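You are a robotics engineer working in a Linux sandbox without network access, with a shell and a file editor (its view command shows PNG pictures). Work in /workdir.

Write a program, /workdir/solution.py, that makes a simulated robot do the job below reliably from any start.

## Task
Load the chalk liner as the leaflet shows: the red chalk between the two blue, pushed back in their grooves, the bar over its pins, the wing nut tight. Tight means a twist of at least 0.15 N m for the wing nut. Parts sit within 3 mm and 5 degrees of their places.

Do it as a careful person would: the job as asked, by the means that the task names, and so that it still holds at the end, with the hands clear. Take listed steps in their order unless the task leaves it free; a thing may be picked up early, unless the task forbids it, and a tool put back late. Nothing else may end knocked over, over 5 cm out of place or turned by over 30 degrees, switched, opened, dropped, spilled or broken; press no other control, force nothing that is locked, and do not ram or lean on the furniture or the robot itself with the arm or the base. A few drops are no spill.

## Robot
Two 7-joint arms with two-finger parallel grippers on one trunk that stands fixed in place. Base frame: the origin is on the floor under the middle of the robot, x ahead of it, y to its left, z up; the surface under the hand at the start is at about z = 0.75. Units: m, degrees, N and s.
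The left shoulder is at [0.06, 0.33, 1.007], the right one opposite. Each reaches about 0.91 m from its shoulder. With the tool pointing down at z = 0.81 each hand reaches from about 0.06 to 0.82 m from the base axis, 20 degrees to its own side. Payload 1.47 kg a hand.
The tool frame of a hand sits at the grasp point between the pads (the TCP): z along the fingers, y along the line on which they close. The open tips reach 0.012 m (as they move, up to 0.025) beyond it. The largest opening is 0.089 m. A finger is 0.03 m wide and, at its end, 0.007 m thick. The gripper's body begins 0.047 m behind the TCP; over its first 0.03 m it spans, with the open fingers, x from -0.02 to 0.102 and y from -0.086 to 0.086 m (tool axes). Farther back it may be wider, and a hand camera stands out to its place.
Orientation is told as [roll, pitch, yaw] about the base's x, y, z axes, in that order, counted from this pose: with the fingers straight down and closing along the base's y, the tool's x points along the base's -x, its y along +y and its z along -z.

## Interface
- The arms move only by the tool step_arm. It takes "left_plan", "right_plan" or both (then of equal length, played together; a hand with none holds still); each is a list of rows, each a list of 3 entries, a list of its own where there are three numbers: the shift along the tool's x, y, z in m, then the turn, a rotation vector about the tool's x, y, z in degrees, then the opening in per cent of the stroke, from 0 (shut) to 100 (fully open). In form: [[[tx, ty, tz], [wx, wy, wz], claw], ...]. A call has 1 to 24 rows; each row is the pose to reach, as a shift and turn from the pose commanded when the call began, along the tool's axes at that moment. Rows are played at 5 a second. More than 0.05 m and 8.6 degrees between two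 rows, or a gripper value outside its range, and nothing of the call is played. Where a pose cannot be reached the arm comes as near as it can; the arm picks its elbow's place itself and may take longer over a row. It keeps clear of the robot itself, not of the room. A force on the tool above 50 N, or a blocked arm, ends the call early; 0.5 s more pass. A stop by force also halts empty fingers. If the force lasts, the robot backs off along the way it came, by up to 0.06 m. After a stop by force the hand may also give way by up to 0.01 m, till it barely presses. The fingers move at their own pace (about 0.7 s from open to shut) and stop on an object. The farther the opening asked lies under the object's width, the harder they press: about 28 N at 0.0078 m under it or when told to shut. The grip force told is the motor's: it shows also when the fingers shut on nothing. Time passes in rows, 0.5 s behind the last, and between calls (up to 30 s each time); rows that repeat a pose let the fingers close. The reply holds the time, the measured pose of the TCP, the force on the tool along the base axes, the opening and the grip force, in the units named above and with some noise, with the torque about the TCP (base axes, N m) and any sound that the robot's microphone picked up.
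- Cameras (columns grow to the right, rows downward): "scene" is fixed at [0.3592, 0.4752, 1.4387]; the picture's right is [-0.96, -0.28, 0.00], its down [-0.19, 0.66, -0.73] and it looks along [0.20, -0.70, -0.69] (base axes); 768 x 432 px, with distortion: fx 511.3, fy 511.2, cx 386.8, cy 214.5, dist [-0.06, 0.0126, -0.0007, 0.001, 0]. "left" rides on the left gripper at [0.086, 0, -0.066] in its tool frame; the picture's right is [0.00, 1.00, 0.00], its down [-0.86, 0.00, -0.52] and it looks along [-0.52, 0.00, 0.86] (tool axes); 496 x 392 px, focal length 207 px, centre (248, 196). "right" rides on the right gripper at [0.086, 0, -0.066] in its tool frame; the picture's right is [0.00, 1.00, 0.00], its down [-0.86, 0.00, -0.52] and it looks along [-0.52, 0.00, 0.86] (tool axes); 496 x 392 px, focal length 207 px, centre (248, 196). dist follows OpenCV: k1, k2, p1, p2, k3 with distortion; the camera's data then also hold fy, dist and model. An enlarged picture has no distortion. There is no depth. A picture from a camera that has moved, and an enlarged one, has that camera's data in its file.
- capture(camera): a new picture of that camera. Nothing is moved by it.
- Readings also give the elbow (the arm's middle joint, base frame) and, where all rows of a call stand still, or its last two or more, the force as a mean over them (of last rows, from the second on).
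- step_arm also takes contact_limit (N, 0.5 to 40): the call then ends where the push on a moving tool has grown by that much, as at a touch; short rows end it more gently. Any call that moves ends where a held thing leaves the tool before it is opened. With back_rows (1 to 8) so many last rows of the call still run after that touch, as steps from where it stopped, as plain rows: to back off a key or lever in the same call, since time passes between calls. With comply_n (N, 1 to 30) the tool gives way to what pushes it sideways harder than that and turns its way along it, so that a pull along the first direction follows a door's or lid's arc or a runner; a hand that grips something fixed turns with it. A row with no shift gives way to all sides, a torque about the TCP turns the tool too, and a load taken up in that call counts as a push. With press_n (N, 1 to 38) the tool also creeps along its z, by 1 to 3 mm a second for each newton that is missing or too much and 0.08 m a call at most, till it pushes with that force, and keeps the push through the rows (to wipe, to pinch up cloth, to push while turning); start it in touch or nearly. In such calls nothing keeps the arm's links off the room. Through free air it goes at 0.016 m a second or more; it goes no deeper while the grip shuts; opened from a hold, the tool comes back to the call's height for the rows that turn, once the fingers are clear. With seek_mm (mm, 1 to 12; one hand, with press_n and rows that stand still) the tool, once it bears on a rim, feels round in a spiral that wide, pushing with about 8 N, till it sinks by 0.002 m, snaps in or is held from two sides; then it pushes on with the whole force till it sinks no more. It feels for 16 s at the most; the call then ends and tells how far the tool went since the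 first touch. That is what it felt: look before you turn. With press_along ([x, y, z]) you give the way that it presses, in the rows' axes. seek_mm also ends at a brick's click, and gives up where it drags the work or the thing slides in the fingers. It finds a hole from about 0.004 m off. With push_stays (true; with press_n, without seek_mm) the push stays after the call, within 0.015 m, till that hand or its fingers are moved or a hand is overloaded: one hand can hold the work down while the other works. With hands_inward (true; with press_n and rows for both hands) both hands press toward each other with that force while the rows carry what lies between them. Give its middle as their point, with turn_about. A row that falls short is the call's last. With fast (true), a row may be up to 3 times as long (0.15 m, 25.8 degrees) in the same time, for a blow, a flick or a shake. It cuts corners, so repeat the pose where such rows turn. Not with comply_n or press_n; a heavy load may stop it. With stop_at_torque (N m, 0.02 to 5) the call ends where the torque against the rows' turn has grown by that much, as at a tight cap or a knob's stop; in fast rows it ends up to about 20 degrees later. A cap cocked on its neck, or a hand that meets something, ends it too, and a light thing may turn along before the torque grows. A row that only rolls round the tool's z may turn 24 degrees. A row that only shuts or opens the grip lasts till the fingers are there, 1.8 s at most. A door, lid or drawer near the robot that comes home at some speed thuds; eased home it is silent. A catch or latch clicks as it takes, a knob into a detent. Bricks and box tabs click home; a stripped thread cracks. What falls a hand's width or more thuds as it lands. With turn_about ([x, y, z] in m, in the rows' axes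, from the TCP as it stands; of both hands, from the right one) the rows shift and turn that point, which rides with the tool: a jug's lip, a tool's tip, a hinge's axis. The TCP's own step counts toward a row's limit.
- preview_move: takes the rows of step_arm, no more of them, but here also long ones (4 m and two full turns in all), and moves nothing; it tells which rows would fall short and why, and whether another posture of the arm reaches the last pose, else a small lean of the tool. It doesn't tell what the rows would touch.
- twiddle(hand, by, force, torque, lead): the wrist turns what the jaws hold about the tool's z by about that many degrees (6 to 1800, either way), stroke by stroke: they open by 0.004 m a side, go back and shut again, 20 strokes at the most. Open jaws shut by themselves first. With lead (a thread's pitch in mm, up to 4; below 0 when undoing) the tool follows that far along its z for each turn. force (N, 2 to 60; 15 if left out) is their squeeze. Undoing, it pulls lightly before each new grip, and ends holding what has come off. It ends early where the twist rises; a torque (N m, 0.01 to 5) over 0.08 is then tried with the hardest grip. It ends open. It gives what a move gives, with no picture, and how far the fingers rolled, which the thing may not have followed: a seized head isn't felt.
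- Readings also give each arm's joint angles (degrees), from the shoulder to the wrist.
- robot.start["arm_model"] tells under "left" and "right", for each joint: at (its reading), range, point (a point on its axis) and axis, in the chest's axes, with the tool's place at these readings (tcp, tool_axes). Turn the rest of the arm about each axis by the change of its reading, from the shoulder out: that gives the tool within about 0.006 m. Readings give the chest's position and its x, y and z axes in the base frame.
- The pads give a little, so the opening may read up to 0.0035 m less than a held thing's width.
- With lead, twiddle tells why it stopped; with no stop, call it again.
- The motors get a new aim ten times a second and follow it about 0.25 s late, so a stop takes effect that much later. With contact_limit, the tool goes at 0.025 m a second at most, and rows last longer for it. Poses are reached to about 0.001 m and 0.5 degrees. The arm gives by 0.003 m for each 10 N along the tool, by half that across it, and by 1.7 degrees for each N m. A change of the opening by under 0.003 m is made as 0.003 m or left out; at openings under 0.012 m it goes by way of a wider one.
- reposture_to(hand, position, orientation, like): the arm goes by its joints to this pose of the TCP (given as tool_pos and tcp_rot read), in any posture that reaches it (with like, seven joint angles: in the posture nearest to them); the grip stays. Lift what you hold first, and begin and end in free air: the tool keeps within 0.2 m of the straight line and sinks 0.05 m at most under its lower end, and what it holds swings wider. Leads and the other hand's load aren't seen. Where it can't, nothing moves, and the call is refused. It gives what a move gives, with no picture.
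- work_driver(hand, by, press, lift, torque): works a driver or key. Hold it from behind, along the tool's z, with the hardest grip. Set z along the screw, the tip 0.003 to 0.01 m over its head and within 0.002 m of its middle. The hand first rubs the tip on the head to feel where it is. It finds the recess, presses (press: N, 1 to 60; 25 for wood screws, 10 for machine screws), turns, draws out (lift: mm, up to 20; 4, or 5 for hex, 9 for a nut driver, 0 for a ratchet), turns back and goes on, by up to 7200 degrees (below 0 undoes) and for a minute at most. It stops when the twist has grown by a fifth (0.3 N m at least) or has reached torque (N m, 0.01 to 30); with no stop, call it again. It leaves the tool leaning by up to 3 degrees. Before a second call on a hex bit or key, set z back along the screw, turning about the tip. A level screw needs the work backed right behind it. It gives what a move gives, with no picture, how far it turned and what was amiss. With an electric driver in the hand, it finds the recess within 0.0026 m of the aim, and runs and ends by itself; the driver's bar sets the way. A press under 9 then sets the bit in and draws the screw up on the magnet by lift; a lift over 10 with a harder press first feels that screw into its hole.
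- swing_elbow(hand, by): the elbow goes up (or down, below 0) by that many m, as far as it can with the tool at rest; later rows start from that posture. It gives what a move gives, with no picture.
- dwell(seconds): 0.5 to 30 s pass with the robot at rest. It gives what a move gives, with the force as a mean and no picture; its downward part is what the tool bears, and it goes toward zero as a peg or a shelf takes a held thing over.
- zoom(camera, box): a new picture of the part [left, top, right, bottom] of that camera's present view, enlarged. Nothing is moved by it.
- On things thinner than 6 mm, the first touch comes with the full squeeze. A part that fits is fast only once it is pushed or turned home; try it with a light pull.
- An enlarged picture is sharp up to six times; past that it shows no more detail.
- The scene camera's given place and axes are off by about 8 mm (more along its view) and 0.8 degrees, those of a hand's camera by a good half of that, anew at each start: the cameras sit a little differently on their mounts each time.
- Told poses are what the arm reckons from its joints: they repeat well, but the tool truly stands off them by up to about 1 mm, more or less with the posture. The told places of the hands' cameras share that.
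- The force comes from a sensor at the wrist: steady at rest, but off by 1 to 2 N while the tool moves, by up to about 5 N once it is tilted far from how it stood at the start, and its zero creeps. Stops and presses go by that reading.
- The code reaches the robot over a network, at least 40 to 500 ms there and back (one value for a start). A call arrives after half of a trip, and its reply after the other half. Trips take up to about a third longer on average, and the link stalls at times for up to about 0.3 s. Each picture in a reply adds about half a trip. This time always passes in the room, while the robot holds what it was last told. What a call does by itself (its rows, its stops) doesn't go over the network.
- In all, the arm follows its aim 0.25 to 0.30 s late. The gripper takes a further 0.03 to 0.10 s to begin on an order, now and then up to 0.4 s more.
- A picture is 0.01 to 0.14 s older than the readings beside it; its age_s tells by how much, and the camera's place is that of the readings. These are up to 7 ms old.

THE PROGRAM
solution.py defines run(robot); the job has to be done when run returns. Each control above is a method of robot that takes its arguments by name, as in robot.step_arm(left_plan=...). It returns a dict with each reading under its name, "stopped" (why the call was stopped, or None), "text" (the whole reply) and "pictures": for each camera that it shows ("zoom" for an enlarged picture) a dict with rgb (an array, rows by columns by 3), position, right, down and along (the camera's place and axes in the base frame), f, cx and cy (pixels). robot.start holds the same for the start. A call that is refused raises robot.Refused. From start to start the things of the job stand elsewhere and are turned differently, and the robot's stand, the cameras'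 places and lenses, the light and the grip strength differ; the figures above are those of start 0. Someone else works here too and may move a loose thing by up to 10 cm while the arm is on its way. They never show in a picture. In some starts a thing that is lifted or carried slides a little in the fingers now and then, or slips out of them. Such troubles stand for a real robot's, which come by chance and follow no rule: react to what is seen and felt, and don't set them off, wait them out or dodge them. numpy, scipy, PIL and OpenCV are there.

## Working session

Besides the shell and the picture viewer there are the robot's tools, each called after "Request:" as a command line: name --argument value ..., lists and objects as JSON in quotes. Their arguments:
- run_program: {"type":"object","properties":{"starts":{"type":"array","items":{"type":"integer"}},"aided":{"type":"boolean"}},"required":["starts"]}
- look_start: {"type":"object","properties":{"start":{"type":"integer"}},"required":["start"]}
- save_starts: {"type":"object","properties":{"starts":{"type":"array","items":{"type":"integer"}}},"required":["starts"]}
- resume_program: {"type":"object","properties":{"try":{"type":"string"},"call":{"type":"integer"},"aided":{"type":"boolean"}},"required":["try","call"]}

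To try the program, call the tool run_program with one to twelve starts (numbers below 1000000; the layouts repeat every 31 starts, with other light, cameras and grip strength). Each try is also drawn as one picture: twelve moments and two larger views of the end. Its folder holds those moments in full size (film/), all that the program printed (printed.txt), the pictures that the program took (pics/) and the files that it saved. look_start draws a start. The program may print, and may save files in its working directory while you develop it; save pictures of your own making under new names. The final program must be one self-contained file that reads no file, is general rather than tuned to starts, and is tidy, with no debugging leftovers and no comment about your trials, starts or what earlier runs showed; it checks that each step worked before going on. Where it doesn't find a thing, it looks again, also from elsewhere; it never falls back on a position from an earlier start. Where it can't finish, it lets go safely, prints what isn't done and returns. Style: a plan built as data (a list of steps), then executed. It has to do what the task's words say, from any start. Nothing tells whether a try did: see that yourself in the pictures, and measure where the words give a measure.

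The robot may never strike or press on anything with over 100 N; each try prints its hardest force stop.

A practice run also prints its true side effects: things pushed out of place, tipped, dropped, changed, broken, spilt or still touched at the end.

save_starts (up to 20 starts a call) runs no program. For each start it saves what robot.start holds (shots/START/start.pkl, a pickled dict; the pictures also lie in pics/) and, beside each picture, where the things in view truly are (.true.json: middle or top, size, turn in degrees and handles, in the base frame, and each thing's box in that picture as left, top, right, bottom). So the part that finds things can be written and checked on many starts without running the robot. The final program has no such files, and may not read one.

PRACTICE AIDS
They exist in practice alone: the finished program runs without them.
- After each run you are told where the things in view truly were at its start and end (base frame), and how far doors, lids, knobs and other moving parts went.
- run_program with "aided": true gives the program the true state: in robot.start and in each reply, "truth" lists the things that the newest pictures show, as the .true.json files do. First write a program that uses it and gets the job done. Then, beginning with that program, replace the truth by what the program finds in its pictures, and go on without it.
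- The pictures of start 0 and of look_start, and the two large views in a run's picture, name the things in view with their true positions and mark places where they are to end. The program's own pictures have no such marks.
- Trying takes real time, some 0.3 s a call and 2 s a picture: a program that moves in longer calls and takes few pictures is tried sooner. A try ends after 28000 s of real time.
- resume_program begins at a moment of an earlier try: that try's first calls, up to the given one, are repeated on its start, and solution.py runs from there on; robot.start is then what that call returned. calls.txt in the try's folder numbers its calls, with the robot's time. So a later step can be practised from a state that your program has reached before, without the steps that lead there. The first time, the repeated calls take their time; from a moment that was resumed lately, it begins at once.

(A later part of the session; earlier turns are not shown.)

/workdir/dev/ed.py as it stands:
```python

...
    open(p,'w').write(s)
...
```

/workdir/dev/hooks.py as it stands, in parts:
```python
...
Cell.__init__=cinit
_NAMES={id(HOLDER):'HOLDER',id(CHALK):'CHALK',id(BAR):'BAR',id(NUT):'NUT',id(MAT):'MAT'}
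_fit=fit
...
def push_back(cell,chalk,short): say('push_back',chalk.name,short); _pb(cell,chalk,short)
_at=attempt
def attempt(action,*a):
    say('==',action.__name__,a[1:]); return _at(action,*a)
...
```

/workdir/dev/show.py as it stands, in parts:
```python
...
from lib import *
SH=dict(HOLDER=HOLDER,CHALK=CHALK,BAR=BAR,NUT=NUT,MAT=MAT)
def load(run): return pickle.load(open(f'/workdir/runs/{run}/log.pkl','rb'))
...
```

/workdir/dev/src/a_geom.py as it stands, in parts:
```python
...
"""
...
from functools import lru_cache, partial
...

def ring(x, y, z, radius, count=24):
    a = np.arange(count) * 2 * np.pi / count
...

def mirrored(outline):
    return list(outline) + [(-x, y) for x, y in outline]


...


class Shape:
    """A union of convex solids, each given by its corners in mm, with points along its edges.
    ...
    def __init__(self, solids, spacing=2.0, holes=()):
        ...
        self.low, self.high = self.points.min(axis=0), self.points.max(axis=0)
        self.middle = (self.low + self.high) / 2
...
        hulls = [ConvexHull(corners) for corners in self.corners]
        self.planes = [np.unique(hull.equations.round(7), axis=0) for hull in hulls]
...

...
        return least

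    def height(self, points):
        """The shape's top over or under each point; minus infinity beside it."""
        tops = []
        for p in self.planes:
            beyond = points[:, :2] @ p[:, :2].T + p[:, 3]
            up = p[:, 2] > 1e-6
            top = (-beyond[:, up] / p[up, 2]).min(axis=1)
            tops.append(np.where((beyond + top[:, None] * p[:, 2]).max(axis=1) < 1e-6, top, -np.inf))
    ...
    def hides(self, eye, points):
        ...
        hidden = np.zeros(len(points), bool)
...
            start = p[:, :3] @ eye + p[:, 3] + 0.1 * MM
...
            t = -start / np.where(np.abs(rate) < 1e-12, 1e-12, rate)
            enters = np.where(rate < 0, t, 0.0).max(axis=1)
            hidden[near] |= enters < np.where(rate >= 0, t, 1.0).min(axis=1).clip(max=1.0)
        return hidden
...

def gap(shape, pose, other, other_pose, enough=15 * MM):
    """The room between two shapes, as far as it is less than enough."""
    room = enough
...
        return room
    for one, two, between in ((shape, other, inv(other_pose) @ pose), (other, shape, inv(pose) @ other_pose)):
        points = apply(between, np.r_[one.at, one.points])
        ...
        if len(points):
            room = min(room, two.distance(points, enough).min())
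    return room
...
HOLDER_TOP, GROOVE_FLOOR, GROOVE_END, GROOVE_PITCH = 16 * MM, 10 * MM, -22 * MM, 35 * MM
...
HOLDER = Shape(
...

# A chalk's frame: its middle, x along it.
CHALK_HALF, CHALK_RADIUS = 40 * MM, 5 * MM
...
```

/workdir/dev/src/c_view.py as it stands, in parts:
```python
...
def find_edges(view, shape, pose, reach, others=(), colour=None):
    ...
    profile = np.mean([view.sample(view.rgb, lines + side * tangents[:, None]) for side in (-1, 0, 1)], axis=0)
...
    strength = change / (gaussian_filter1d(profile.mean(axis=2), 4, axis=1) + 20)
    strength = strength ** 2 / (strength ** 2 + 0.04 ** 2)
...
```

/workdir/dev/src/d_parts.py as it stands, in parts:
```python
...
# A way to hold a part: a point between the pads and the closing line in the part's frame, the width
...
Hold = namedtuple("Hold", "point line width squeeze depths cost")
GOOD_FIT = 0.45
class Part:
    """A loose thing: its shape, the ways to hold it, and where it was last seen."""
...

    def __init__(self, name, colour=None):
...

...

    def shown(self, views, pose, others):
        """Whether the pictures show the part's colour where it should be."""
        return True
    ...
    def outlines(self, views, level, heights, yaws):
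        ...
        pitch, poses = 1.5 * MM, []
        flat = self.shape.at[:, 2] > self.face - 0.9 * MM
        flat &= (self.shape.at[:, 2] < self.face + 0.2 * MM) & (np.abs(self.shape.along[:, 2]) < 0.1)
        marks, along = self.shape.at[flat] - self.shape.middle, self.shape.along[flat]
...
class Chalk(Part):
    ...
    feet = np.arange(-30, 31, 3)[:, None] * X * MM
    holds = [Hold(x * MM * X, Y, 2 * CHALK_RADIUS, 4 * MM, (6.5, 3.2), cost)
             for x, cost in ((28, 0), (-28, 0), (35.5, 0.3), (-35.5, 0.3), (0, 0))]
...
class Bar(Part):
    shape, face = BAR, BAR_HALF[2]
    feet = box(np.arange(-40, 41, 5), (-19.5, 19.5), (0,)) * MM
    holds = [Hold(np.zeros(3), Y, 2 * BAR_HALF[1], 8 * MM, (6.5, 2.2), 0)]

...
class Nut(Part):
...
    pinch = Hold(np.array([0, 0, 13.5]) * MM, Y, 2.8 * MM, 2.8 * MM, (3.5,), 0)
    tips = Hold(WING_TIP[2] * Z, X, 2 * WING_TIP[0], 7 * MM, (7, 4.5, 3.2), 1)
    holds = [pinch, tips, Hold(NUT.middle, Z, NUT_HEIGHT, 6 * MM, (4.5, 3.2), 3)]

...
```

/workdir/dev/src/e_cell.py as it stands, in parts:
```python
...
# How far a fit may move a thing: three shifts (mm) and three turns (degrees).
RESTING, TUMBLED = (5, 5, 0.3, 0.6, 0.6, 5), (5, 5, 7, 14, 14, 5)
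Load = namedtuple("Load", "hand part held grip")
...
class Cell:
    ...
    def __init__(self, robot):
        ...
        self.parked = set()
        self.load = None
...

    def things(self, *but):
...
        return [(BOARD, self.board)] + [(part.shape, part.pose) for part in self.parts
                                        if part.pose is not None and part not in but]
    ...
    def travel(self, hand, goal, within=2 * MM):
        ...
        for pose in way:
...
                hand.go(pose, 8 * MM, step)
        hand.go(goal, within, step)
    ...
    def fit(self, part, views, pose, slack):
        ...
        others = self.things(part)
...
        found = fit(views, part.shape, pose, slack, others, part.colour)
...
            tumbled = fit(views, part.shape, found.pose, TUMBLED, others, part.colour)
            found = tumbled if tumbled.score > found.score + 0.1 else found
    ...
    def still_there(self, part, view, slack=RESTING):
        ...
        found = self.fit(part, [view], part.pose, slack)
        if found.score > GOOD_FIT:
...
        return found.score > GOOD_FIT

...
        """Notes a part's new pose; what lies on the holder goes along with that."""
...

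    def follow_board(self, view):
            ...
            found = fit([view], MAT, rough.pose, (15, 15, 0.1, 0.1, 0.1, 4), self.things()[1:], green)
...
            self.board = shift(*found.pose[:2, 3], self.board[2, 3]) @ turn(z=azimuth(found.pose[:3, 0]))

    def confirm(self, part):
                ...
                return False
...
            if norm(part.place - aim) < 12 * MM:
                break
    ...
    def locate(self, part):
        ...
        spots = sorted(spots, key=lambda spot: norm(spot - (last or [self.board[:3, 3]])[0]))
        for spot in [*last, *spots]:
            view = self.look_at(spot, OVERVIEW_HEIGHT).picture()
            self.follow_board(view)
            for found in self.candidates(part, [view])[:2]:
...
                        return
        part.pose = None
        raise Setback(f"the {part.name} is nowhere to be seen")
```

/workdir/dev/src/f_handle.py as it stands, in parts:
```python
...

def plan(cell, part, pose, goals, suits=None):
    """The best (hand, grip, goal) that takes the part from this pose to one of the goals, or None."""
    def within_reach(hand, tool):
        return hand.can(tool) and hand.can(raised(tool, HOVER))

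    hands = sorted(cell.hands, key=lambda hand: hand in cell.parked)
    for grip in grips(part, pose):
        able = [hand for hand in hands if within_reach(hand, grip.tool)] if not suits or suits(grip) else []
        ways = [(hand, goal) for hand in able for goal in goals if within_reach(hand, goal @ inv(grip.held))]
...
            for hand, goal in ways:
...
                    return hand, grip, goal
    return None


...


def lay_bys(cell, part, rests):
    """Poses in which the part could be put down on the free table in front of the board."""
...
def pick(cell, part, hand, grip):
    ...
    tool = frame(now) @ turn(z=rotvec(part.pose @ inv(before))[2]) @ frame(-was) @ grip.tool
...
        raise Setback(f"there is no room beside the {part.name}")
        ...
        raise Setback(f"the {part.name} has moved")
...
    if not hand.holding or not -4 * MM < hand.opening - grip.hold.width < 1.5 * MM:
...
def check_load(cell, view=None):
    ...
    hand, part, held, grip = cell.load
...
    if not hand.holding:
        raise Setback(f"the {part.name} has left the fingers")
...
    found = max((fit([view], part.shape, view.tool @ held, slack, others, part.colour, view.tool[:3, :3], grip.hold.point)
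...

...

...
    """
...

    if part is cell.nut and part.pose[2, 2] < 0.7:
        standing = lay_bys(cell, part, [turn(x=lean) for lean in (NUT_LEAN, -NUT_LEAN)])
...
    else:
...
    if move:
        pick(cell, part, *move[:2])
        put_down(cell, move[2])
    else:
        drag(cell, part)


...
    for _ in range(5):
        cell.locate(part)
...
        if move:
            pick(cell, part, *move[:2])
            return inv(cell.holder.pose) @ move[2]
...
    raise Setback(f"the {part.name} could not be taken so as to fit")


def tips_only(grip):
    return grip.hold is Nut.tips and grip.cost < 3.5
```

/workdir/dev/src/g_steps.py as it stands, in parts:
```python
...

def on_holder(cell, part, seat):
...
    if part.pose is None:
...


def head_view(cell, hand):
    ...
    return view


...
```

View /workdir/pics/a.png

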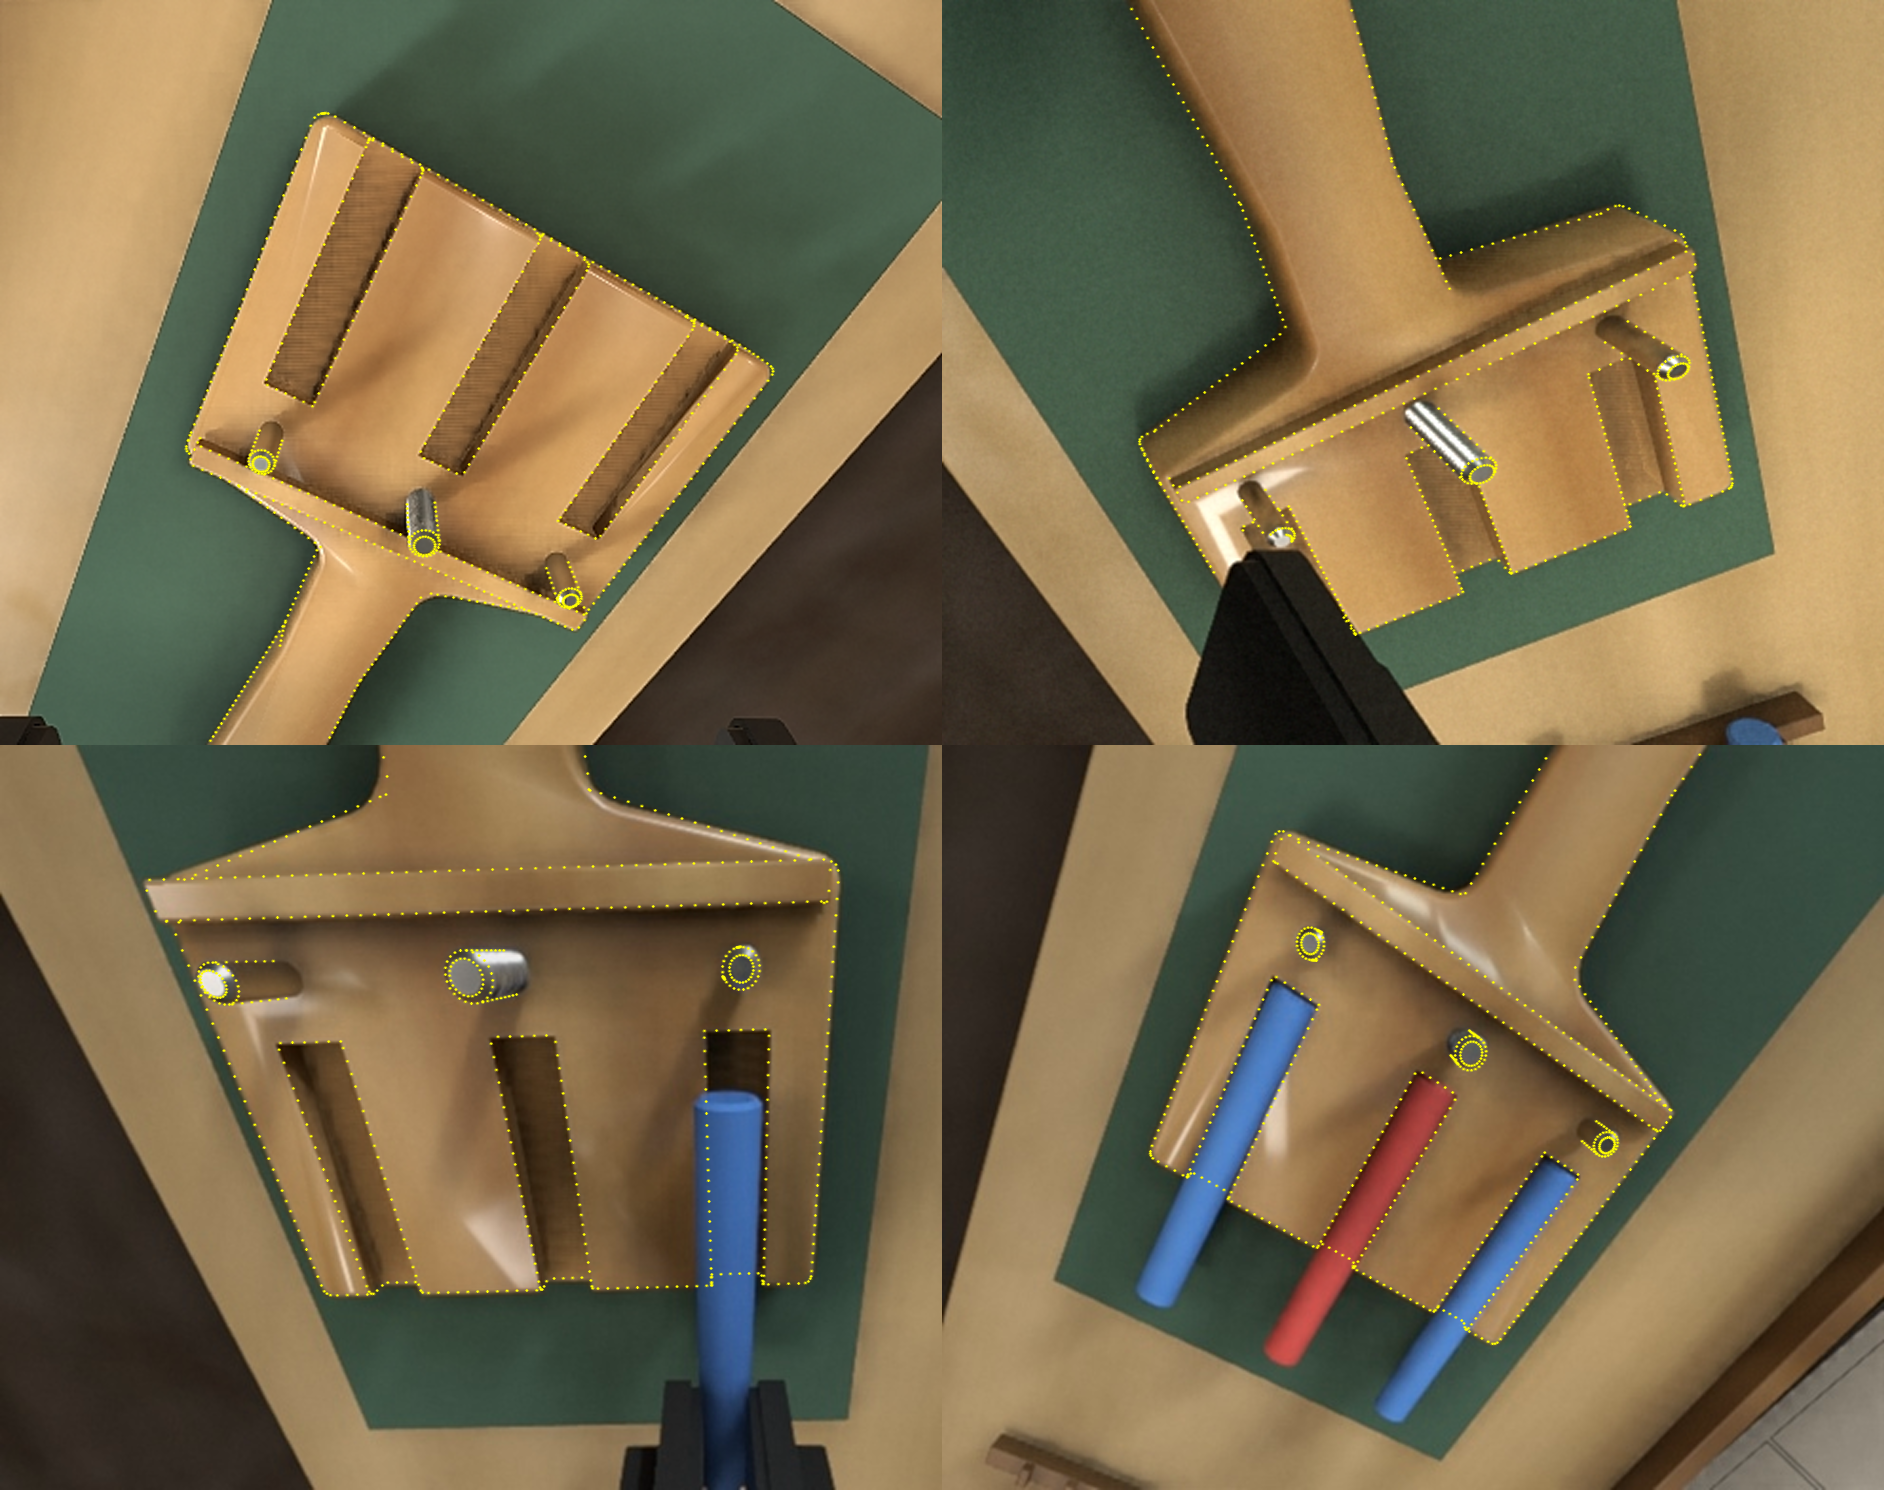

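```bash
cd /workdir; python3 - <<'E'
def sub(path,pairs):
    p='/workdir/dev/src/'+path; s=open(p).read()
    for a,b in pairs:
        assert s.count(a)==1,(path,s.count(a),a)
        s=s.replace(a,b)
    open(p,'w').write(s)
def between(path,a,b,new):
    p='/workdir/dev/src/'+path; s=open(p).read(); i=s.index(a); j=s.index(b,i) if b else len(s)
    open(p,'w').write(s[:i]+new+s[j:])
open('/workdir/dev/ed.py','w').write('''
def sub(path,pairs):
    p='/workdir/dev/src/'+path if '/' not in path else path; s=open(p).read()
    for a,b in pairs:
        assert s.count(a)==1,(path,s.count(a),a)
        s=s.replace(a,b)
    open(p,'w').write(s)
def between(path,a,b,new):
    p='/workdir/dev/src/'+path if '/' not in path else path; s=open(p).read(); i=s.index(a); j=s.index(b,i) if b else len(s)
    open(p,'w').write(s[:i]+new+s[j:])
''')
between('a_geom.py','def prism(','def ring(','')
between('a_geom.py','def mirrored(','class Shape','''def mirrored(outline):
    return list(outline) + [(-x, y) for x, y in outline]


def rounded(outline, top, radius):
    """A slab with rounded edges, which stands out from the outline by their radius."""
    bend = [(radius * np.cos(a), radius * (1 - np.sin(a))) for a in np.radians((0, 30, 60, 90))]
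    return np.vstack([ring(x, y, z, out, 12) for x, y in outline for out, up in bend for z in (up, top - up)])


''')
between('a_geom.py','STUD_Y, STUD_TOP, PIN_TOP','# A chalk','''STUD_Y, STUD_TOP, THREAD_PITCH = -13 * MM, 36 * MM, 1 * MM
HEAD = rounded(mirrored([(48.5, -68.4), (48.5, -1.6)]), 16.1, 1.6)
STUD = Shape([lathe(0, -13, (3, 15), (3, 35.1), (2.1, 36.1))], spacing=0.7)
HOLDER = Shape(
    [HEAD.clip(max=(99, 99, 10)), HEAD.clip(min=(-99, -22, 10)), box((-48, 48), (-5.1, -0.3), (15, 20))]
    + [HEAD.clip((left, -99, 10), (right, -22, 99))
       for left, right in ((-99, -40.3), (-29.7, -5.3), (5.3, 29.7), (40.3, 99))]
    + [rounded(mirrored(outline), 16, 2.8) for outline in (
        [(47.5, -2.8), (13.8, 6.4)], [(11, 0), (8.5, 41)], [(8.5, 41), (11.7, 93), (10.2, 99), (4, 103.3)])]
    + [lathe(x, -13, (2.5, 15), (2.5, 31.3), (1.6, 32.3)) for x in (-35, 35)] + [STUD.points / MM],
    holes=[(0, 92.8, 16.1, 2.8)])

''')
between('a_geom.py','    def distance(self','    def height(','''    def distance(self, points, enough=MM):
        """A lower bound on each point's distance from the shape, up to enough; negative inside."""
        least = np.full(len(points), enough)
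        for (low, high), p in zip(self.boxes, self.planes):
            near = ((points > low - enough) & (points < high + enough)).all(axis=1)
            least[near] = np.minimum(least[near], (points[near] @ p[:, :3].T + p[:, 3]).max(axis=1))
        return least

''')
sub('a_geom.py',[("        self.middle = (self.low + self.high) / 2\n","        self.middle = (self.low + self.high) / 2\n        self.boxes = [(corners.min(axis=0), corners.max(axis=0)) for corners in self.corners]\n"),
("two.distance(points).min())","two.distance(points, enough).min())"),
("def gap(shape, pose, other, other_pose, enough=15 * MM):\n    \"\"\"The room between two shapes, as far as it is less than enough.\"\"\"\n    room = enough\n",
 "def gap(shape, pose, other, other_pose, enough=15 * MM):\n    \"\"\"The room between two shapes, as far as it is less than enough.\"\"\"\n    room = enough\n    apart = norm(apply(pose, shape.middle) - apply(other_pose, other.middle))\n    if apart > (norm(shape.high - shape.low) + norm(other.high - other.low)) / 2 + enough:\n        return room\n"),
("""        for p in self.planes:
            start = p[:, :3] @ eye + p[:, 3] + 0.1 * MM
            rate = (points - eye) @ p[:, :3].T
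""","""        rays = points - eye
        for (low, high), p in zip(self.boxes, self.planes):
            near = norm(np.cross(unit(rays), (low + high) / 2 - eye), axis=1) < norm(high - low) / 2
            start = p[:, :3] @ eye + p[:, 3] + 0.1 * MM
            rate = rays[near] @ p[:, :3].T
"""),("            hidden |= enters <","            hidden[near] |= enters <")])
sub('c_view.py',[("""    change = 2 * norm(gaussian_filter1d(profile, 1.8, axis=1, order=1) @ CONTRAST, axis=2)
""","""    plain = profile * colour(profile)[..., None] if colour in (red, blue) else profile
    change = 2 * norm(gaussian_filter1d(plain, 1.8, axis=1, order=1) @ CONTRAST, axis=2)
""")])
sub('d_parts.py',[('''    def shown(self, views, pose, others):
        """Whether the pictures''','''    def settled(self, pose, level):
        """The resting pose next to this one, if there is one."""
        up = max((sign * pose[:3, axis] for axis in self.stands_on for sign in (1, -1)), key=lambda way: way[2])
        middle = apply(pose, self.shape.middle)
        resting = self.put(frame(middle, rot(swing(up, Z))) @ frame(-middle) @ pose, level)
        return resting if angle_between(up, Z) < 4 and abs(resting[2, 3] - pose[2, 3]) < 2.5 * MM else pose

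    def shown(self, views, pose, others):
        """Whether the pictures'''),
("    shape, holds, symmetries, feet = None, (), (np.eye(4),), np.zeros((1, 3))\n","    shape, holds, symmetries, stands_on, feet = None, (), (np.eye(4),), (2,), None\n"),
("box(np.arange(-39, 40, 6), (-15, 15), (0,))","box(np.arange(-40, 41, 5), (-19.5, 19.5), (0,))"),
("(1.5, 0.5), 0)]","(6.5, 2.2), 0)]"),
("    shape, symmetries, feet = NUT, (np.eye(4), turn(z=180)), np.array([NUT.middle])","    shape, symmetries, stands_on, feet = NUT, (np.eye(4), turn(z=180)), (1, 2), np.array([NUT.middle])"),
("self.face - 1.1 * MM","self.face - 0.9 * MM"),("self.face + 0.1 * MM","self.face + 0.2 * MM"),
("Hold = namedtuple(\"Hold\", \"point line width depths cost\")","Hold = namedtuple(\"Hold\", \"point line width squeeze depths cost\")"),
("# there, how far the fingertips may reach beyond that point (mm), and how poor a hold it is.","# there, by how much less the jaws are asked to open, how far the fingertips may reach beyond that\n# point (mm), and how poor a hold it is."),
("2 * CHALK_RADIUS, (6, 3)","2 * CHALK_RADIUS, 4 * MM, (6.5, 3.2)"),("2 * BAR_HALF[1], (6.5","2 * BAR_HALF[1], 8 * MM, (6.5"),
("2.8 * MM, (3.5,)","2.8 * MM, 2.8 * MM, (3.5,)"),("2 * WING_TIP[0], (7,","2 * WING_TIP[0], 7 * MM, (7,"),("NUT_HEIGHT, (4.5","NUT_HEIGHT, 6 * MM, (4.5"),
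])
sub('e_cell.py',[("""    def things(self, *but):
""","""    def things(self, *but):
        if self.load:
            self.load.part.pose = self.load.hand.pose @ self.load.held
"""),
("""        found = fit(views, part.shape, pose, slack, others, part.colour)
        if 0.25 < found.score < 0.6 and part is not self.holder:
""","""        pose = part.settled(pose, partial(self.level, part))
        found = fit(views, part.shape, pose, slack, others, part.colour)
        if 0.2 < found.score < 0.62 and part is not self.holder:
"""),
("RESTING, TUMBLED = (5, 5, 0.3, 1.5, 1.5, 5)","RESTING, TUMBLED = (5, 5, 0.3, 0.6, 0.6, 5)"),
("""        if found.score > GOOD_FIT and found.count >= 40 and norm(found.pose - self.board) > 0.015 \\
                or found.score > GOOD_FIT and norm((found.pose - self.board)[:2, 3]) > 2 * MM:
""","""        moved = norm(apply(found.pose, MAT.points) - apply(self.board, MAT.points), axis=1).max()
        if found.score > GOOD_FIT and moved > 3 * MM:
"""),
("""            if max(hand.off(pose)[0], norm(goal - pose)) > MM and min(hand.off(pose)[0], norm(goal - pose)) > MM:
""","""            if min(norm(hand.pose - pose), norm(goal - pose)) > MM:
"""),
])
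between('f_handle.py','def plan(','def lay_bys','''def plan(cell, part, pose, goals, suits=None):
    """The best (hand, grip, goal) that takes the part from this pose to one of the goals, or None."""
    def within_reach(hand, tool):
        return hand.can(tool) and hand.can(raised(tool, HOVER))

    hands = sorted(cell.hands, key=lambda hand: hand in cell.parked)
    for grip in grips(part, pose):
        able = [hand for hand in hands if within_reach(hand, grip.tool)] if not suits or suits(grip) else []
        ways = [(hand, goal) for hand in able for goal in goals if within_reach(hand, goal @ inv(grip.held))]
        if ways and free(cell, part, grip, grip.tool):
            for hand, goal in ways:
                if free(cell, part, grip, goal @ inv(grip.held)):
                    return hand, grip, goal
    return None


def free(cell, part, grip, tool, margin=0.7 * MM):
    """Whether the fingers have room to come down at this pose, and to shut."""
    return cell.room(tool, grip.hold.width, part) > margin and all(
        cell.room(raised(tool, height), grip.opening, part) > margin + height / 8 for height in (0, 8 * MM, HOVER))


''')
sub('f_handle.py',[("    if cell.room(tool, grip.opening, part) < 0:","    if not free(cell, part, grip, tool, -0.3 * MM):"),
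("hand.jaws(max(0, grip.hold.width - (6 if grip.hold is Nut.tips else 3.5) * MM))","hand.jaws(grip.hold.width - grip.hold.squeeze)"),
("    part.pose = hand.pose @ held\n    if not hand.holding:","    others = cell.things(part)[1:]\n    if not hand.holding:"),
("slack, (), part.colour","slack, others, part.colour"),
("view = view or hand.close_up(around(part.shape, part.pose, 8 * MM))","view = view or hand.close_up(around(part.shape, hand.pose @ held, 8 * MM))"),
])
between('f_handle.py','def fetch(','def tips_only','''def set_aside(cell, part, seats=(), suits=None):
    """Moves the part to the table, to where it can be taken for one of the seats.

    A nut that lies on its side is stood up there, if need be after being laid the right way round.
    """
    def with_sequel(poses, goals, suits):
        return list(islice((pose for pose in poses if not goals or plan(cell, part, pose, goals, suits)), 12))

    if part is cell.nut and part.pose[2, 2] < 0.7:
        standing = lay_bys(cell, part, [turn(x=lean) for lean in (NUT_LEAN, -NUT_LEAN)])
        lying = lay_bys(cell, part, [turn(x=side) for side in (90, -90)])
        move = (plan(cell, part, part.pose, standing, tips_only)
                or plan(cell, part, part.pose, with_sequel(lying, standing, tips_only)))
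    else:
        move = plan(cell, part, part.pose, with_sequel(lay_bys(cell, part, [np.eye(4)]), seats, suits))
    if move:
        pick(cell, part, *move[:2])
        put_down(cell, move[2])
    else:
        drag(cell, part)


def fetch(cell, part, seats, suits):
    """Takes the part with a grip that suits one of its seats on the holder, and gives that seat."""
    for _ in range(5):
        cell.locate(part)
        goals = [cell.holder.pose @ seat for seat in seats]
        move = plan(cell, part, part.pose, goals, suits)
        if move:
            pick(cell, part, *move[:2])
            return inv(cell.holder.pose) @ move[2]
        set_aside(cell, part, goals, suits)
    raise Setback(f"the {part.name} could not be taken so as to fit")


''')
between('g_steps.py','def on_holder(',None,'''def on_holder(cell, part, seat):
    """How the part lies off its seat: its shift along the holder's axes, and its angle."""
    if part.pose is None:
        return np.full(3, np.inf), np.inf
    poses = [part.tidy(inv(cell.holder.pose) @ part.pose) @ symmetry for symmetry in part.symmetries]
    return poses[0][:3, 3] - seat[:3, 3], min(norm(rotvec(inv(seat) @ pose)) for pose in poses)


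def head_view(cell, hand):
    """A close picture of the holder's head and what is on it; brings the holder's pose up to date."""
    view = hand.close_up(apply(cell.holder.pose, box((-58, 58), (-108, 30), (5, 32)) * MM))
    if not cell.still_there(cell.holder, view):
        found = cell.candidates(cell.holder, [hand.picture()])
        if not found or found[0].score < GOOD_FIT:
            raise Setback("the holder is no longer where it was")
        cell.move_holder(found[0].pose)
        raise Setback("the holder has moved")
    return view


def stud_view(cell, hand):
    """A close picture of the stud and the nut at it; brings the holder's place up to date by the stud."""
    head_view(cell, hand)
    view = hand.close_up(apply(cell.holder.pose, box((-22, 22), (-35, 9), (28, 52)) * MM))
    found = fit([view], STUD, cell.holder.pose, (1.2, 1.2, 0.05, 0.1, 0.1, 0.1), cell.things(cell.holder))
    if found.score > GOOD_FIT and found.count > 25:
        cell.holder.pose = found.pose
    return view


def aim(cell, pose, look=head_view):
    """Brings what is carried to a pose in the holder's frame, correcting by what the camera sees."""
    hand = cell.load.hand
    for _ in range(3):
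        check_load(cell, look(cell, hand))
        tool = cell.holder.pose @ pose @ inv(cell.load.held)
        distance, angle = hand.off(tool)
        if distance > 0.4 * MM or angle > 0.7:
            hand.go(tool, 0.5 * MM, step=5 * MM)
        if distance < 2 * MM and angle < 2:
            return


def lower(cell, pose, force, step):
    """Lowers what is carried to a pose in the holder's frame; tells how far above it that ended."""
    hand = cell.load.hand
    tool = cell.holder.pose @ pose @ inv(cell.load.held)
    hand.feel(raised(hand.pose, tool[2, 3] - hand.place[2]), force, step)
    return hand.place[2] - tool[2, 3]


def seen_at(cell, part, seat):
    """Whether a fresh look shows the part near its seat; brings its pose up to date."""
    if norm(on_holder(cell, part, seat)[0]) > 30 * MM:
        return False
    hand = cell.look_at(apply(cell.holder.pose, (0, -45 * MM, HOLDER_TOP)), LOOKING_HEIGHT)
    return cell.still_there(part, head_view(cell, hand))


def ready_holder(cell):
    """Finds the holder and takes off it what has fallen onto it."""
    cell.locate(cell.holder)
    for part, placed in ((cell.nut, nut_is_on), (cell.bar, bar_is_on)):
        for _ in range(3):
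            if part.pose is None or gap(part.shape, part.pose, HOLDER, cell.holder.pose) > 3 * MM or placed(cell):
                break
            cell.locate(part)
            if not placed(cell):
                set_aside(cell, part)


def push_back(cell, chalk, seat, short):
    """Pushes a chalk along its groove with the side of the shut fingers."""
    seat = cell.holder.pose @ seat
    for hand, yaw in product(cell.hands, (180, 0)):
        home = seat @ shift(-CHALK_HALF - FINGER_HALF + MM, 0, tip_reach(0) - 4 * MM) @ turn(z=yaw) @ DOWN
        start = frame(-seat[:3, 0] * (short + 6 * MM)) @ home
        if hand.can(raised(start, HOVER)) and hand.can(home):
            hand.asked = 0
            cell.travel(hand, raised(start, HOVER))
            if not hand.feel(start, 3):
                hand.feel(home, 8, step=2 * MM)
                chalk.pose = seat
                hand.go(start)
            hand.go(raised(start, HOVER), 5 * MM)
            return
    raise Setback(f"no hand reaches the end of the {chalk.name}")


def chalk_is_in(cell, groove):
    """Whether the chalk lies right back in its groove; one that lies short of that is pushed back."""
    chalk, seat = cell.chalks[groove], CHALK_SEATS[groove]
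    for _ in range(3):
        if not seen_at(cell, chalk, seat):
            return False
        (aside, along, up), angle = on_holder(cell, chalk, seat)
        if abs(aside) > 2 * MM or abs(up) > 2 * MM or angle > 3.5 or along > 1.5 * MM:
            return False
        if along > -1.3 * MM:
            return True
        push_back(cell, chalk, seat, -along)
    return False


def seat_chalk(cell, groove):
    """Lays a chalk in its groove a little short of the end, and slides it back."""
    chalk = cell.chalks[groove]
    if chalk_is_in(cell, groove):
        return
    if chalk.pose is None or norm(on_holder(cell, chalk, CHALK_SEATS[groove])[0]) < 30 * MM:
        cell.locate(chalk)
        if chalk_is_in(cell, groove):
            return
    if norm(on_holder(cell, cell.bar, BAR_SEAT)[0]) < 10 * MM:
        if cell.threaded:
            raise Setback(f"the {chalk.name} is out of its groove under the screwed-on bar")
        cell.locate(cell.bar)
        set_aside(cell, cell.bar)
    seat = fetch(cell, chalk, [CHALK_SEATS[groove] @ end for end in chalk.symmetries], lambda grip: grip.cost < 3)
    hand, short = cell.load.hand, shift(y=-5 * MM) @ seat
    cell.travel(hand, cell.holder.pose @ raised(short, 14 * MM) @ inv(cell.load.held))
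    aim(cell, raised(short, 9 * MM))
    if lower(cell, raised(short, 0.6 * MM), 2.5, 2 * MM) > 2 * MM:
        raise Setback(f"the {chalk.name} does not go into its groove")
    check_load(cell, head_view(cell, hand))
    along = on_holder(cell, chalk, seat)[0][1]
    hand.feel(frame(cell.holder.pose[:3, 1] * (0.3 * MM - along)) @ hand.pose, 5, step=1.5 * MM)
    let_go(cell)
    if not chalk_is_in(cell, groove):
        raise Setback(f"the {chalk.name} does not lie in its groove")


def bar_is_on(cell):
    if not seen_at(cell, cell.bar, BAR_SEAT):
        return False
    off, angle = on_holder(cell, cell.bar, BAR_SEAT)
    return norm(off[:2]) < 2 * MM and abs(off[2]) < 1.8 * MM and angle < 3


def seat_bar(cell):
    """Lowers the bar over the stud and the pins, its wide side to the chalks, and lets it down."""
    if bar_is_on(cell):
        return
    fetch(cell, cell.bar, [raised(BAR_SEAT, 4 * MM) @ side for side in (np.eye(4),)], lambda grip: grip.cost < 1.5)
    over = raised(BAR_SEAT, STUD_TOP + 4 * MM + BAR_HALF[2] - BAR_SEAT[2, 3])
    hand = cell.load.hand
    cell.travel(hand, cell.holder.pose @ raised(over, 2 * MM) @ inv(cell.load.held))
    for _ in range(4):
        aim(cell, over)
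        if lower(cell, raised(BAR_SEAT, -MM), 3, 2 * MM) < 7 * MM:
            break
        hand.go(cell.holder.pose @ over @ inv(cell.load.held), step=5 * MM)
    else:
        raise Setback("the bar does not go over its pins")
    let_go(cell)
    cell.bar.pose = cell.holder.pose @ BAR_SEAT
    if not bar_is_on(cell):
        raise Setback("the bar does not lie flat over its pins")


def check_chalks(cell):
    for groove, chalk in enumerate(cell.chalks):
        if not chalk_is_in(cell, groove):
            raise Setback(f"the {chalk.name} is not back in its groove")


# ---- the wing nut

STROKE_FROM, STROKE_TURN = -100, 180        # the wrist's angle where a stroke begins, and its length
WINGS_FREE = 42 * MM                        # the opening at which the fingers pass round the wings
PRESS_RUNNING, PRESS_TIGHTENING = 3, 28     # the harder push keeps the loose holder from turning along
TWIST = 0.30


def nut_is_on(cell):
    """Whether a fresh look shows the nut upright on the stud."""
    if norm(on_holder(cell, cell.nut, NUT_SEAT)[0]) > 20 * MM:
        return False
    hand = cell.look_at(cell.nut.place, LOOKING_HEIGHT)
    return on_stud(cell, hand)


def on_stud(cell, hand):
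    """Whether the hand's camera shows the nut on the stud; brings the nut's pose up to date."""
    head_view(cell, hand)
    height = on_holder(cell, cell.nut, NUT_SEAT)[0][2]
    guess = cell.holder.pose @ raised(NUT_SEAT, height)
    guess = guess @ turn(z=azimuth(cell.nut.pose[:3, 0]) - azimuth(guess[:3, 0]))
    view = hand.close_up(around(NUT, guess, 8 * MM))
    found = fit([view], NUT, guess, (1.2, 1.2, 1.2, 1.5, 1.5, 20), cell.things(cell.nut)[1:], brass)
    if found.score > 0.4:
        cell.nut.pose = found.pose
    off = on_holder(cell, cell.nut, NUT_SEAT)[0]
    return found.score > 0.4 and norm(off[:2]) < 2 * MM and off[2] < STUD_TOP - NUT_SEAT[2, 3] + MM


def start_nut(cell):
    """Sets the nut on the stud and gives it its first turn."""
    if nut_is_on(cell):
        return
    cell.threaded = False
    top = raised(NUT_SEAT, STUD_TOP - NUT_SEAT[2, 3])
    fetch(cell, cell.nut, [top @ turn(z=yaw) for yaw in range(0, 360, 30)], square_pinch)
    hand = cell.load.hand
    top = min((top @ turn(z=yaw) for yaw in range(0, 360, 5)),
              key=lambda seat: abs(hand.wrist_at(cell.holder.pose @ seat @ inv(cell.load.held)) + 130))
    cell.travel(hand, cell.holder.pose @ raised(top, 7 * MM) @ inv(cell.load.held))
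    for _ in range(4):
        aim(cell, raised(top, 3 * MM), stud_view)
        if MM < lower(cell, raised(top, -4 * MM), 2, 1.5 * MM) < 4.5 * MM:
            check_load(cell, stud_view(cell, hand))
            if norm(on_holder(cell, cell.nut, top)[0][:2]) < 1.2 * MM:
                break
        hand.go(cell.holder.pose @ raised(top, 4 * MM) @ inv(cell.load.held), step=5 * MM)
    else:
        raise Setback("the nut does not go onto the stud")
    bore = [float(v) for v in cell.load.held[:3, 3]]
    hand.spin(min(260, 160 - hand.wrist), press_n=PRESS_RUNNING, stop_at_torque=0.12, turn_about=bore)
    cell.nut.pose, cell.load, cell.threaded = hand.pose @ cell.load.held, None, True
    hand.jaws(WINGS_FREE)
    if not on_stud(cell, hand):
        raise Setback("the nut did not take the thread")


def square_pinch(grip):
    return grip.hold is Nut.pinch and grip.held[2, 2] < -0.999 and abs(grip.held[0, 3]) < MM


def take_wings(cell):
    """Shuts the fingers on the wings of the nut on the stud, the wrist ready for a stroke."""
    def pinches():
        place = apply(cell.nut.pose, Nut.pinch.point) + (tip_reach(0) - Nut.pinch.depths[0] * MM) * Z
        return [tool_pose(place, azimuth(cell.nut.pose[:3, 0]) + half) for half in (0, 180)]

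    options = [(hand, tool) for hand in cell.hands for tool in pinches() if hand.spare_reach(tool) > 3 * MM]
    if not options:
        raise Setback("no hand reaches the nut on the stud")
    hand, tool = min(options, key=lambda option: abs(option[0].wrist_at(option[1]) - STROKE_FROM + 20)
                     + 400 * (option[0].off(option[1])[0] > 10 * MM))
    hand.jaws(WINGS_FREE) if hand.opening < WINGS_FREE - 3 * MM else None
    hand.asked = WINGS_FREE
    if hand.off(tool)[0] > 10 * MM:
        cell.travel(hand, raised(tool, HOVER))
        if not on_stud(cell, hand):
            raise Setback("the nut is not on the stud")
        hand.feel(tool, 3)
    else:
        hand.spin(hand.wrist_at(tool) - hand.wrist_at(hand.pose))
    if not on_stud(cell, hand):
        raise Setback("the nut is not on the stud")
    tool = min(pinches(), key=lambda tool: hand.off(tool)[1])
    if hand.off(tool)[0] > 0.8 * MM or hand.off(tool)[1] > 2:
        hand.go(tool, 0.8 * MM, step=4 * MM)
    hand.jaws(0)
    if not hand.holding or hand.opening > 4.5 * MM:
        hand.jaws(WINGS_FREE)
        raise Setback("the fingers did not shut on the wings")
    return hand


def stroke(cell, press, twist):
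    """Turns the nut clockwise by half a turn at most; gives the angle and whether the twist ended it."""
    hand = take_wings(cell)
    held, start = inv(hand.pose) @ cell.nut.pose, hand.wrist
    hand.rest(3 if press < 10 else 6, press_n=press)
    stopped = hand.spin(min(STROKE_TURN, 165 - hand.wrist), press_n=press, stop_at_torque=twist)
    cell.nut.pose = hand.pose @ held
    hand.jaws(WINGS_FREE)
    return hand.wrist - start, bool(stopped)


def run_nut_down(cell):
    """Screws the nut on lightly till it stands just above the bar."""
    for _ in range(30):
        if on_holder(cell, cell.nut, NUT_SEAT)[0][2] < 2.2 * MM or stroke(cell, PRESS_RUNNING, 0.12)[1]:
            return
    raise Setback("the nut does not run down the stud")


def tighten(cell):
    """Turns the nut till the twist is reached, and makes sure that it is reached again at once."""
    for _ in range(14):
        angle, stopped = stroke(cell, PRESS_TIGHTENING, TWIST)
        if stopped and angle < 25:
            return
    raise Setback("the nut does not come tight")


def check_all(cell):
    """The last look: every part in its place."""
    check_chalks(cell)
    if not bar_is_on(cell):
        raise Setback("the bar does not lie flat over its pins")
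    if not nut_is_on(cell) or on_holder(cell, cell.nut, NUT_SEAT)[0][2] > 2 * MM:
        raise Setback("the nut is not down on the bar")


def hands_clear(cell):
    for hand in cell.hands:
        cell.park(hand)


def make_safe(cell):
    """After a setback: sets down what is still held, frees the hands and looks for what fell."""
    load = cell.load
    if load and load.hand.holding:
        hand, part = load[:2]
        hand.go(raised(hand.pose, HOVER), 5 * MM, step=10 * MM)
        goals = lay_bys(cell, part, [frame(axes=(hand.pose @ load.held)[:3, :3])])
        goals = [goal for goal in goals if hand.can(goal @ inv(load.held))]
        put_down(cell, min(goals, key=lambda goal: hand.off(goal @ inv(load.held))[1]))
        return
    cell.load = None
    for hand in cell.hands:
        if hand.place[2] < TABLE_ABOUT + 0.1:
            hand.go(raised(hand.pose, HOVER), 5 * MM, step=10 * MM)
    if load:
        cell.locate(load.part)
''')
sub('g_steps.py',[("[raised(BAR_SEAT, 4 * MM) @ side for side in (np.eye(4),)]","[raised(BAR_SEAT, 4 * MM)]"),
("    hand.jaws(WINGS_FREE) if hand.opening < WINGS_FREE - 3 * MM else None\n","")])
sub('e_cell.py',[("        self.load = None\n","        self.load = None\n        self.threaded = False       # whether the nut has been started on the stud\n"),
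("""        if found.score > GOOD_FIT:
            part.pose = found.pose
        return found.score > GOOD_FIT
""","""        if found.score > GOOD_FIT:
            self.update(part, found.pose)
        return found.score > GOOD_FIT

    def update(self, part, pose):
        \"\"\"Notes a part's new pose; what lies on the holder goes along with that.\"\"\"
        if part is self.holder and part.pose is not None:
            carried = self.load.part if self.load else None
            for other in self.parts[1:]:
                if other.pose is not None and other is not carried:
                    x, y, z = apply(inv(part.pose), other.place)
                    if abs(x) < 0.045 and -0.075 < y < 0 and GROOVE_FLOOR < z:
                        other.pose = pose @ inv(part.pose) @ other.pose
        part.pose = pose
"""),
("            part.pose = best.pose\n","            self.update(part, best.pose)\n"),
("""        for spot in [*last, *spots]:
            part.pose = None
            view = self.look_at(spot, OVERVIEW_HEIGHT).picture()
            self.follow_board(view)
            for found in self.candidates(part, [view])[:2]:
                part.pose = found.pose
                if found.score > 0.3 and self.confirm(part):
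                    return
        part.pose = None
""","""        for spot in [*last, *spots]:
            view = self.look_at(spot, OVERVIEW_HEIGHT).picture()
            self.follow_board(view)
            for found in self.candidates(part, [view])[:2]:
                if found.score > 0.3:
                    self.update(part, found.pose)
                    if self.confirm(part):
                        return
        part.pose = None
""")])
sub('g_steps.py',[("cell.move_holder(found[0].pose)","cell.update(cell.holder, found[0].pose)")])
between('z_plan.py','Step = ',None,'''# After a setback the plan goes on from the step named by resume; steps that are done only look.
Step = namedtuple("Step", "name action arguments setbacks resume")
READY = "the holder found and clear"

PLAN = [
    Step("the board found", find_board, (), 1, None),
    Step("the left hand calibrated", prepare, ("left",), 2, None),
    Step("the right hand calibrated", prepare, ("right",), 2, None),
    Step(READY, ready_holder, (), 5, None),
    Step("a blue chalk back in the far groove", seat_chalk, (2,), 8, READY),
    Step("the red chalk back in the middle groove", seat_chalk, (1,), 8, READY),
    Step("a blue chalk back in the near groove", seat_chalk, (0,), 8, READY),
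    Step("the bar over its pins", seat_bar, (), 10, READY),
    Step("the chalks still right back", check_chalks, (), 3, READY),
    Step("the wing nut on its thread", start_nut, (), 12, READY),
    Step("the wing nut run down", run_nut_down, (), 5, READY),
    Step("the chalks right back before they are clamped", check_chalks, (), 3, READY),
    Step("the wing nut tight", tighten, (), 4, READY),
    Step("every part seen in its place", check_all, (), 2, READY),
    Step("the hands clear", hands_clear, (), 2, None),
]


def attempt(action, *arguments):
    """Carries out an action; tells whether it went through."""
    try:
        action(*arguments)
    except Setback as setback:
        print("  setback:", setback)
        return False
    return True


def run(robot):
    cell, names = Cell(robot), [step.name for step in PLAN]
    setbacks, number = Counter(), 0
    while number < len(PLAN):
        step = PLAN[number]
        if attempt(step.action, cell, *step.arguments):
            print("done:", step.name)
            number += 1
            continue
        setbacks[step.name] += 1
        attempt(make_safe, cell)
        if setbacks[step.name] > step.setbacks:
            attempt(hands_clear, cell)
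            print("NOT DONE:", "; ".join(names[number:]))
            return
        number = names.index(step.resume or step.name)
''')
sub('a_geom.py',[("from collections import namedtuple","from collections import Counter, namedtuple")])
sub('/workdir/dev/hooks.py',[("id(MAT):'MAT'}","id(MAT):'MAT',id(STUD):'STUD'}"),
("_at=attempt\n","""_sp=Hand.spin
def sp(self,angle,*a,**k):
    z,w=self.place.copy(),self.wrist; r=_sp(self,angle,*a,**k)
    if k: say('  spin %.0f from %.0f turned %.0f'%(angle,w,self.wrist-w),'dxyz',((self.place-z)*1000).round(2),'z %.1f'%(self.place[2]*1000),'F',self.force,'M',self.moment,'w %.1f'%(self.opening*1000),k.get('press_n'))
    return r
Hand.spin=sp
_os=on_stud
def on_stud(cell,hand):
    r=_os(cell,hand); say('  on_stud #%d'%(len(LOG)-1),r,'%.2f'%LOG[-1]['fits'][-1][4],'wings %.0f'%azimuth(cell.nut.pose[:3,0]),'tool',(hand.place*1000).round(1),'nut',(cell.nut.pose[:3,3]*1000).round(1)); return r
_sv=stud_view
def stud_view(cell,hand):
    r=_sv(cell,hand); f=LOG[-1]['fits'][-1]; say('  stud #%d %.2f n %d'%(len(LOG)-1,f[4],f[5]),((f[3]-f[1])[:3,3]*1000).round(2)); return r
_at=attempt
""")])
sub('/workdir/dev/show.py',[("MAT=MAT)","MAT=MAT,STUD=STUD)")])
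E
dev/build.sh; python3 - <<'E'
import sys; sys.path.insert(0,'/workdir/dev')
from lib import *
from show import load,getview
L=load('015_start21')
for n in (15,36,45,46):
    e=L[n]; v=getview(e); t0=time.time()
    h=fit([v],HOLDER,shift(0.725,-0.125,0.7633),RESTING,[(CHALK,p) for p in e['parts'][1:4]]); t1=time.time()
    c=[f for f in e['fits'] if f[0]=='CHALK'][-1][3]; c=shift(c[0,3],c[1,3],0.7783)@turn(z=90)
    for sl in (RESTING,TUMBLED):
        f=fit([v],CHALK,c,sl,[(HOLDER,h.pose)],blue); print(n,round(h.score,2),round(t1-t0,2),p6(inv(h.pose)@f.pose),round(f.score,2))
E
```

```text
1731 solution.py
15 0.7 0.09 [ 35.04 -63.39  14.21   0.24   0.06  89.71] 0.64
15 0.7 0.09 [ 35.67 -62.97  13.26  -3.08   2.53  88.  ] 0.69
36 0.7 0.09 [-35.36 -63.16  14.47   0.22   0.15  89.89] 0.68
36 0.7 0.09 [-35.96 -63.67  10.7   -4.28   3.79  90.54] 0.74
45 0.73 0.08 [-35.43 -63.1   14.7    0.27   0.38  89.38] 0.67
45 0.73 0.08 [-35.61 -63.29  11.77  -3.61   4.44  89.54] 0.77
46 0.75 0.07 [-35.44 -63.15  14.51   0.3    0.3   89.33] 0.66
46 0.75 0.07 [-35.61 -63.3   11.7   -3.53   4.34  89.54] 0.76Traceback (most recent call last):
  File "<stdin>", line 590, in <module>
  File "<stdin>", line 2, in sub
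FileNotFoundError: [Errno 2] No such file or directory: '/workdir/dev/src//workdir/dev/hooks.py'
```

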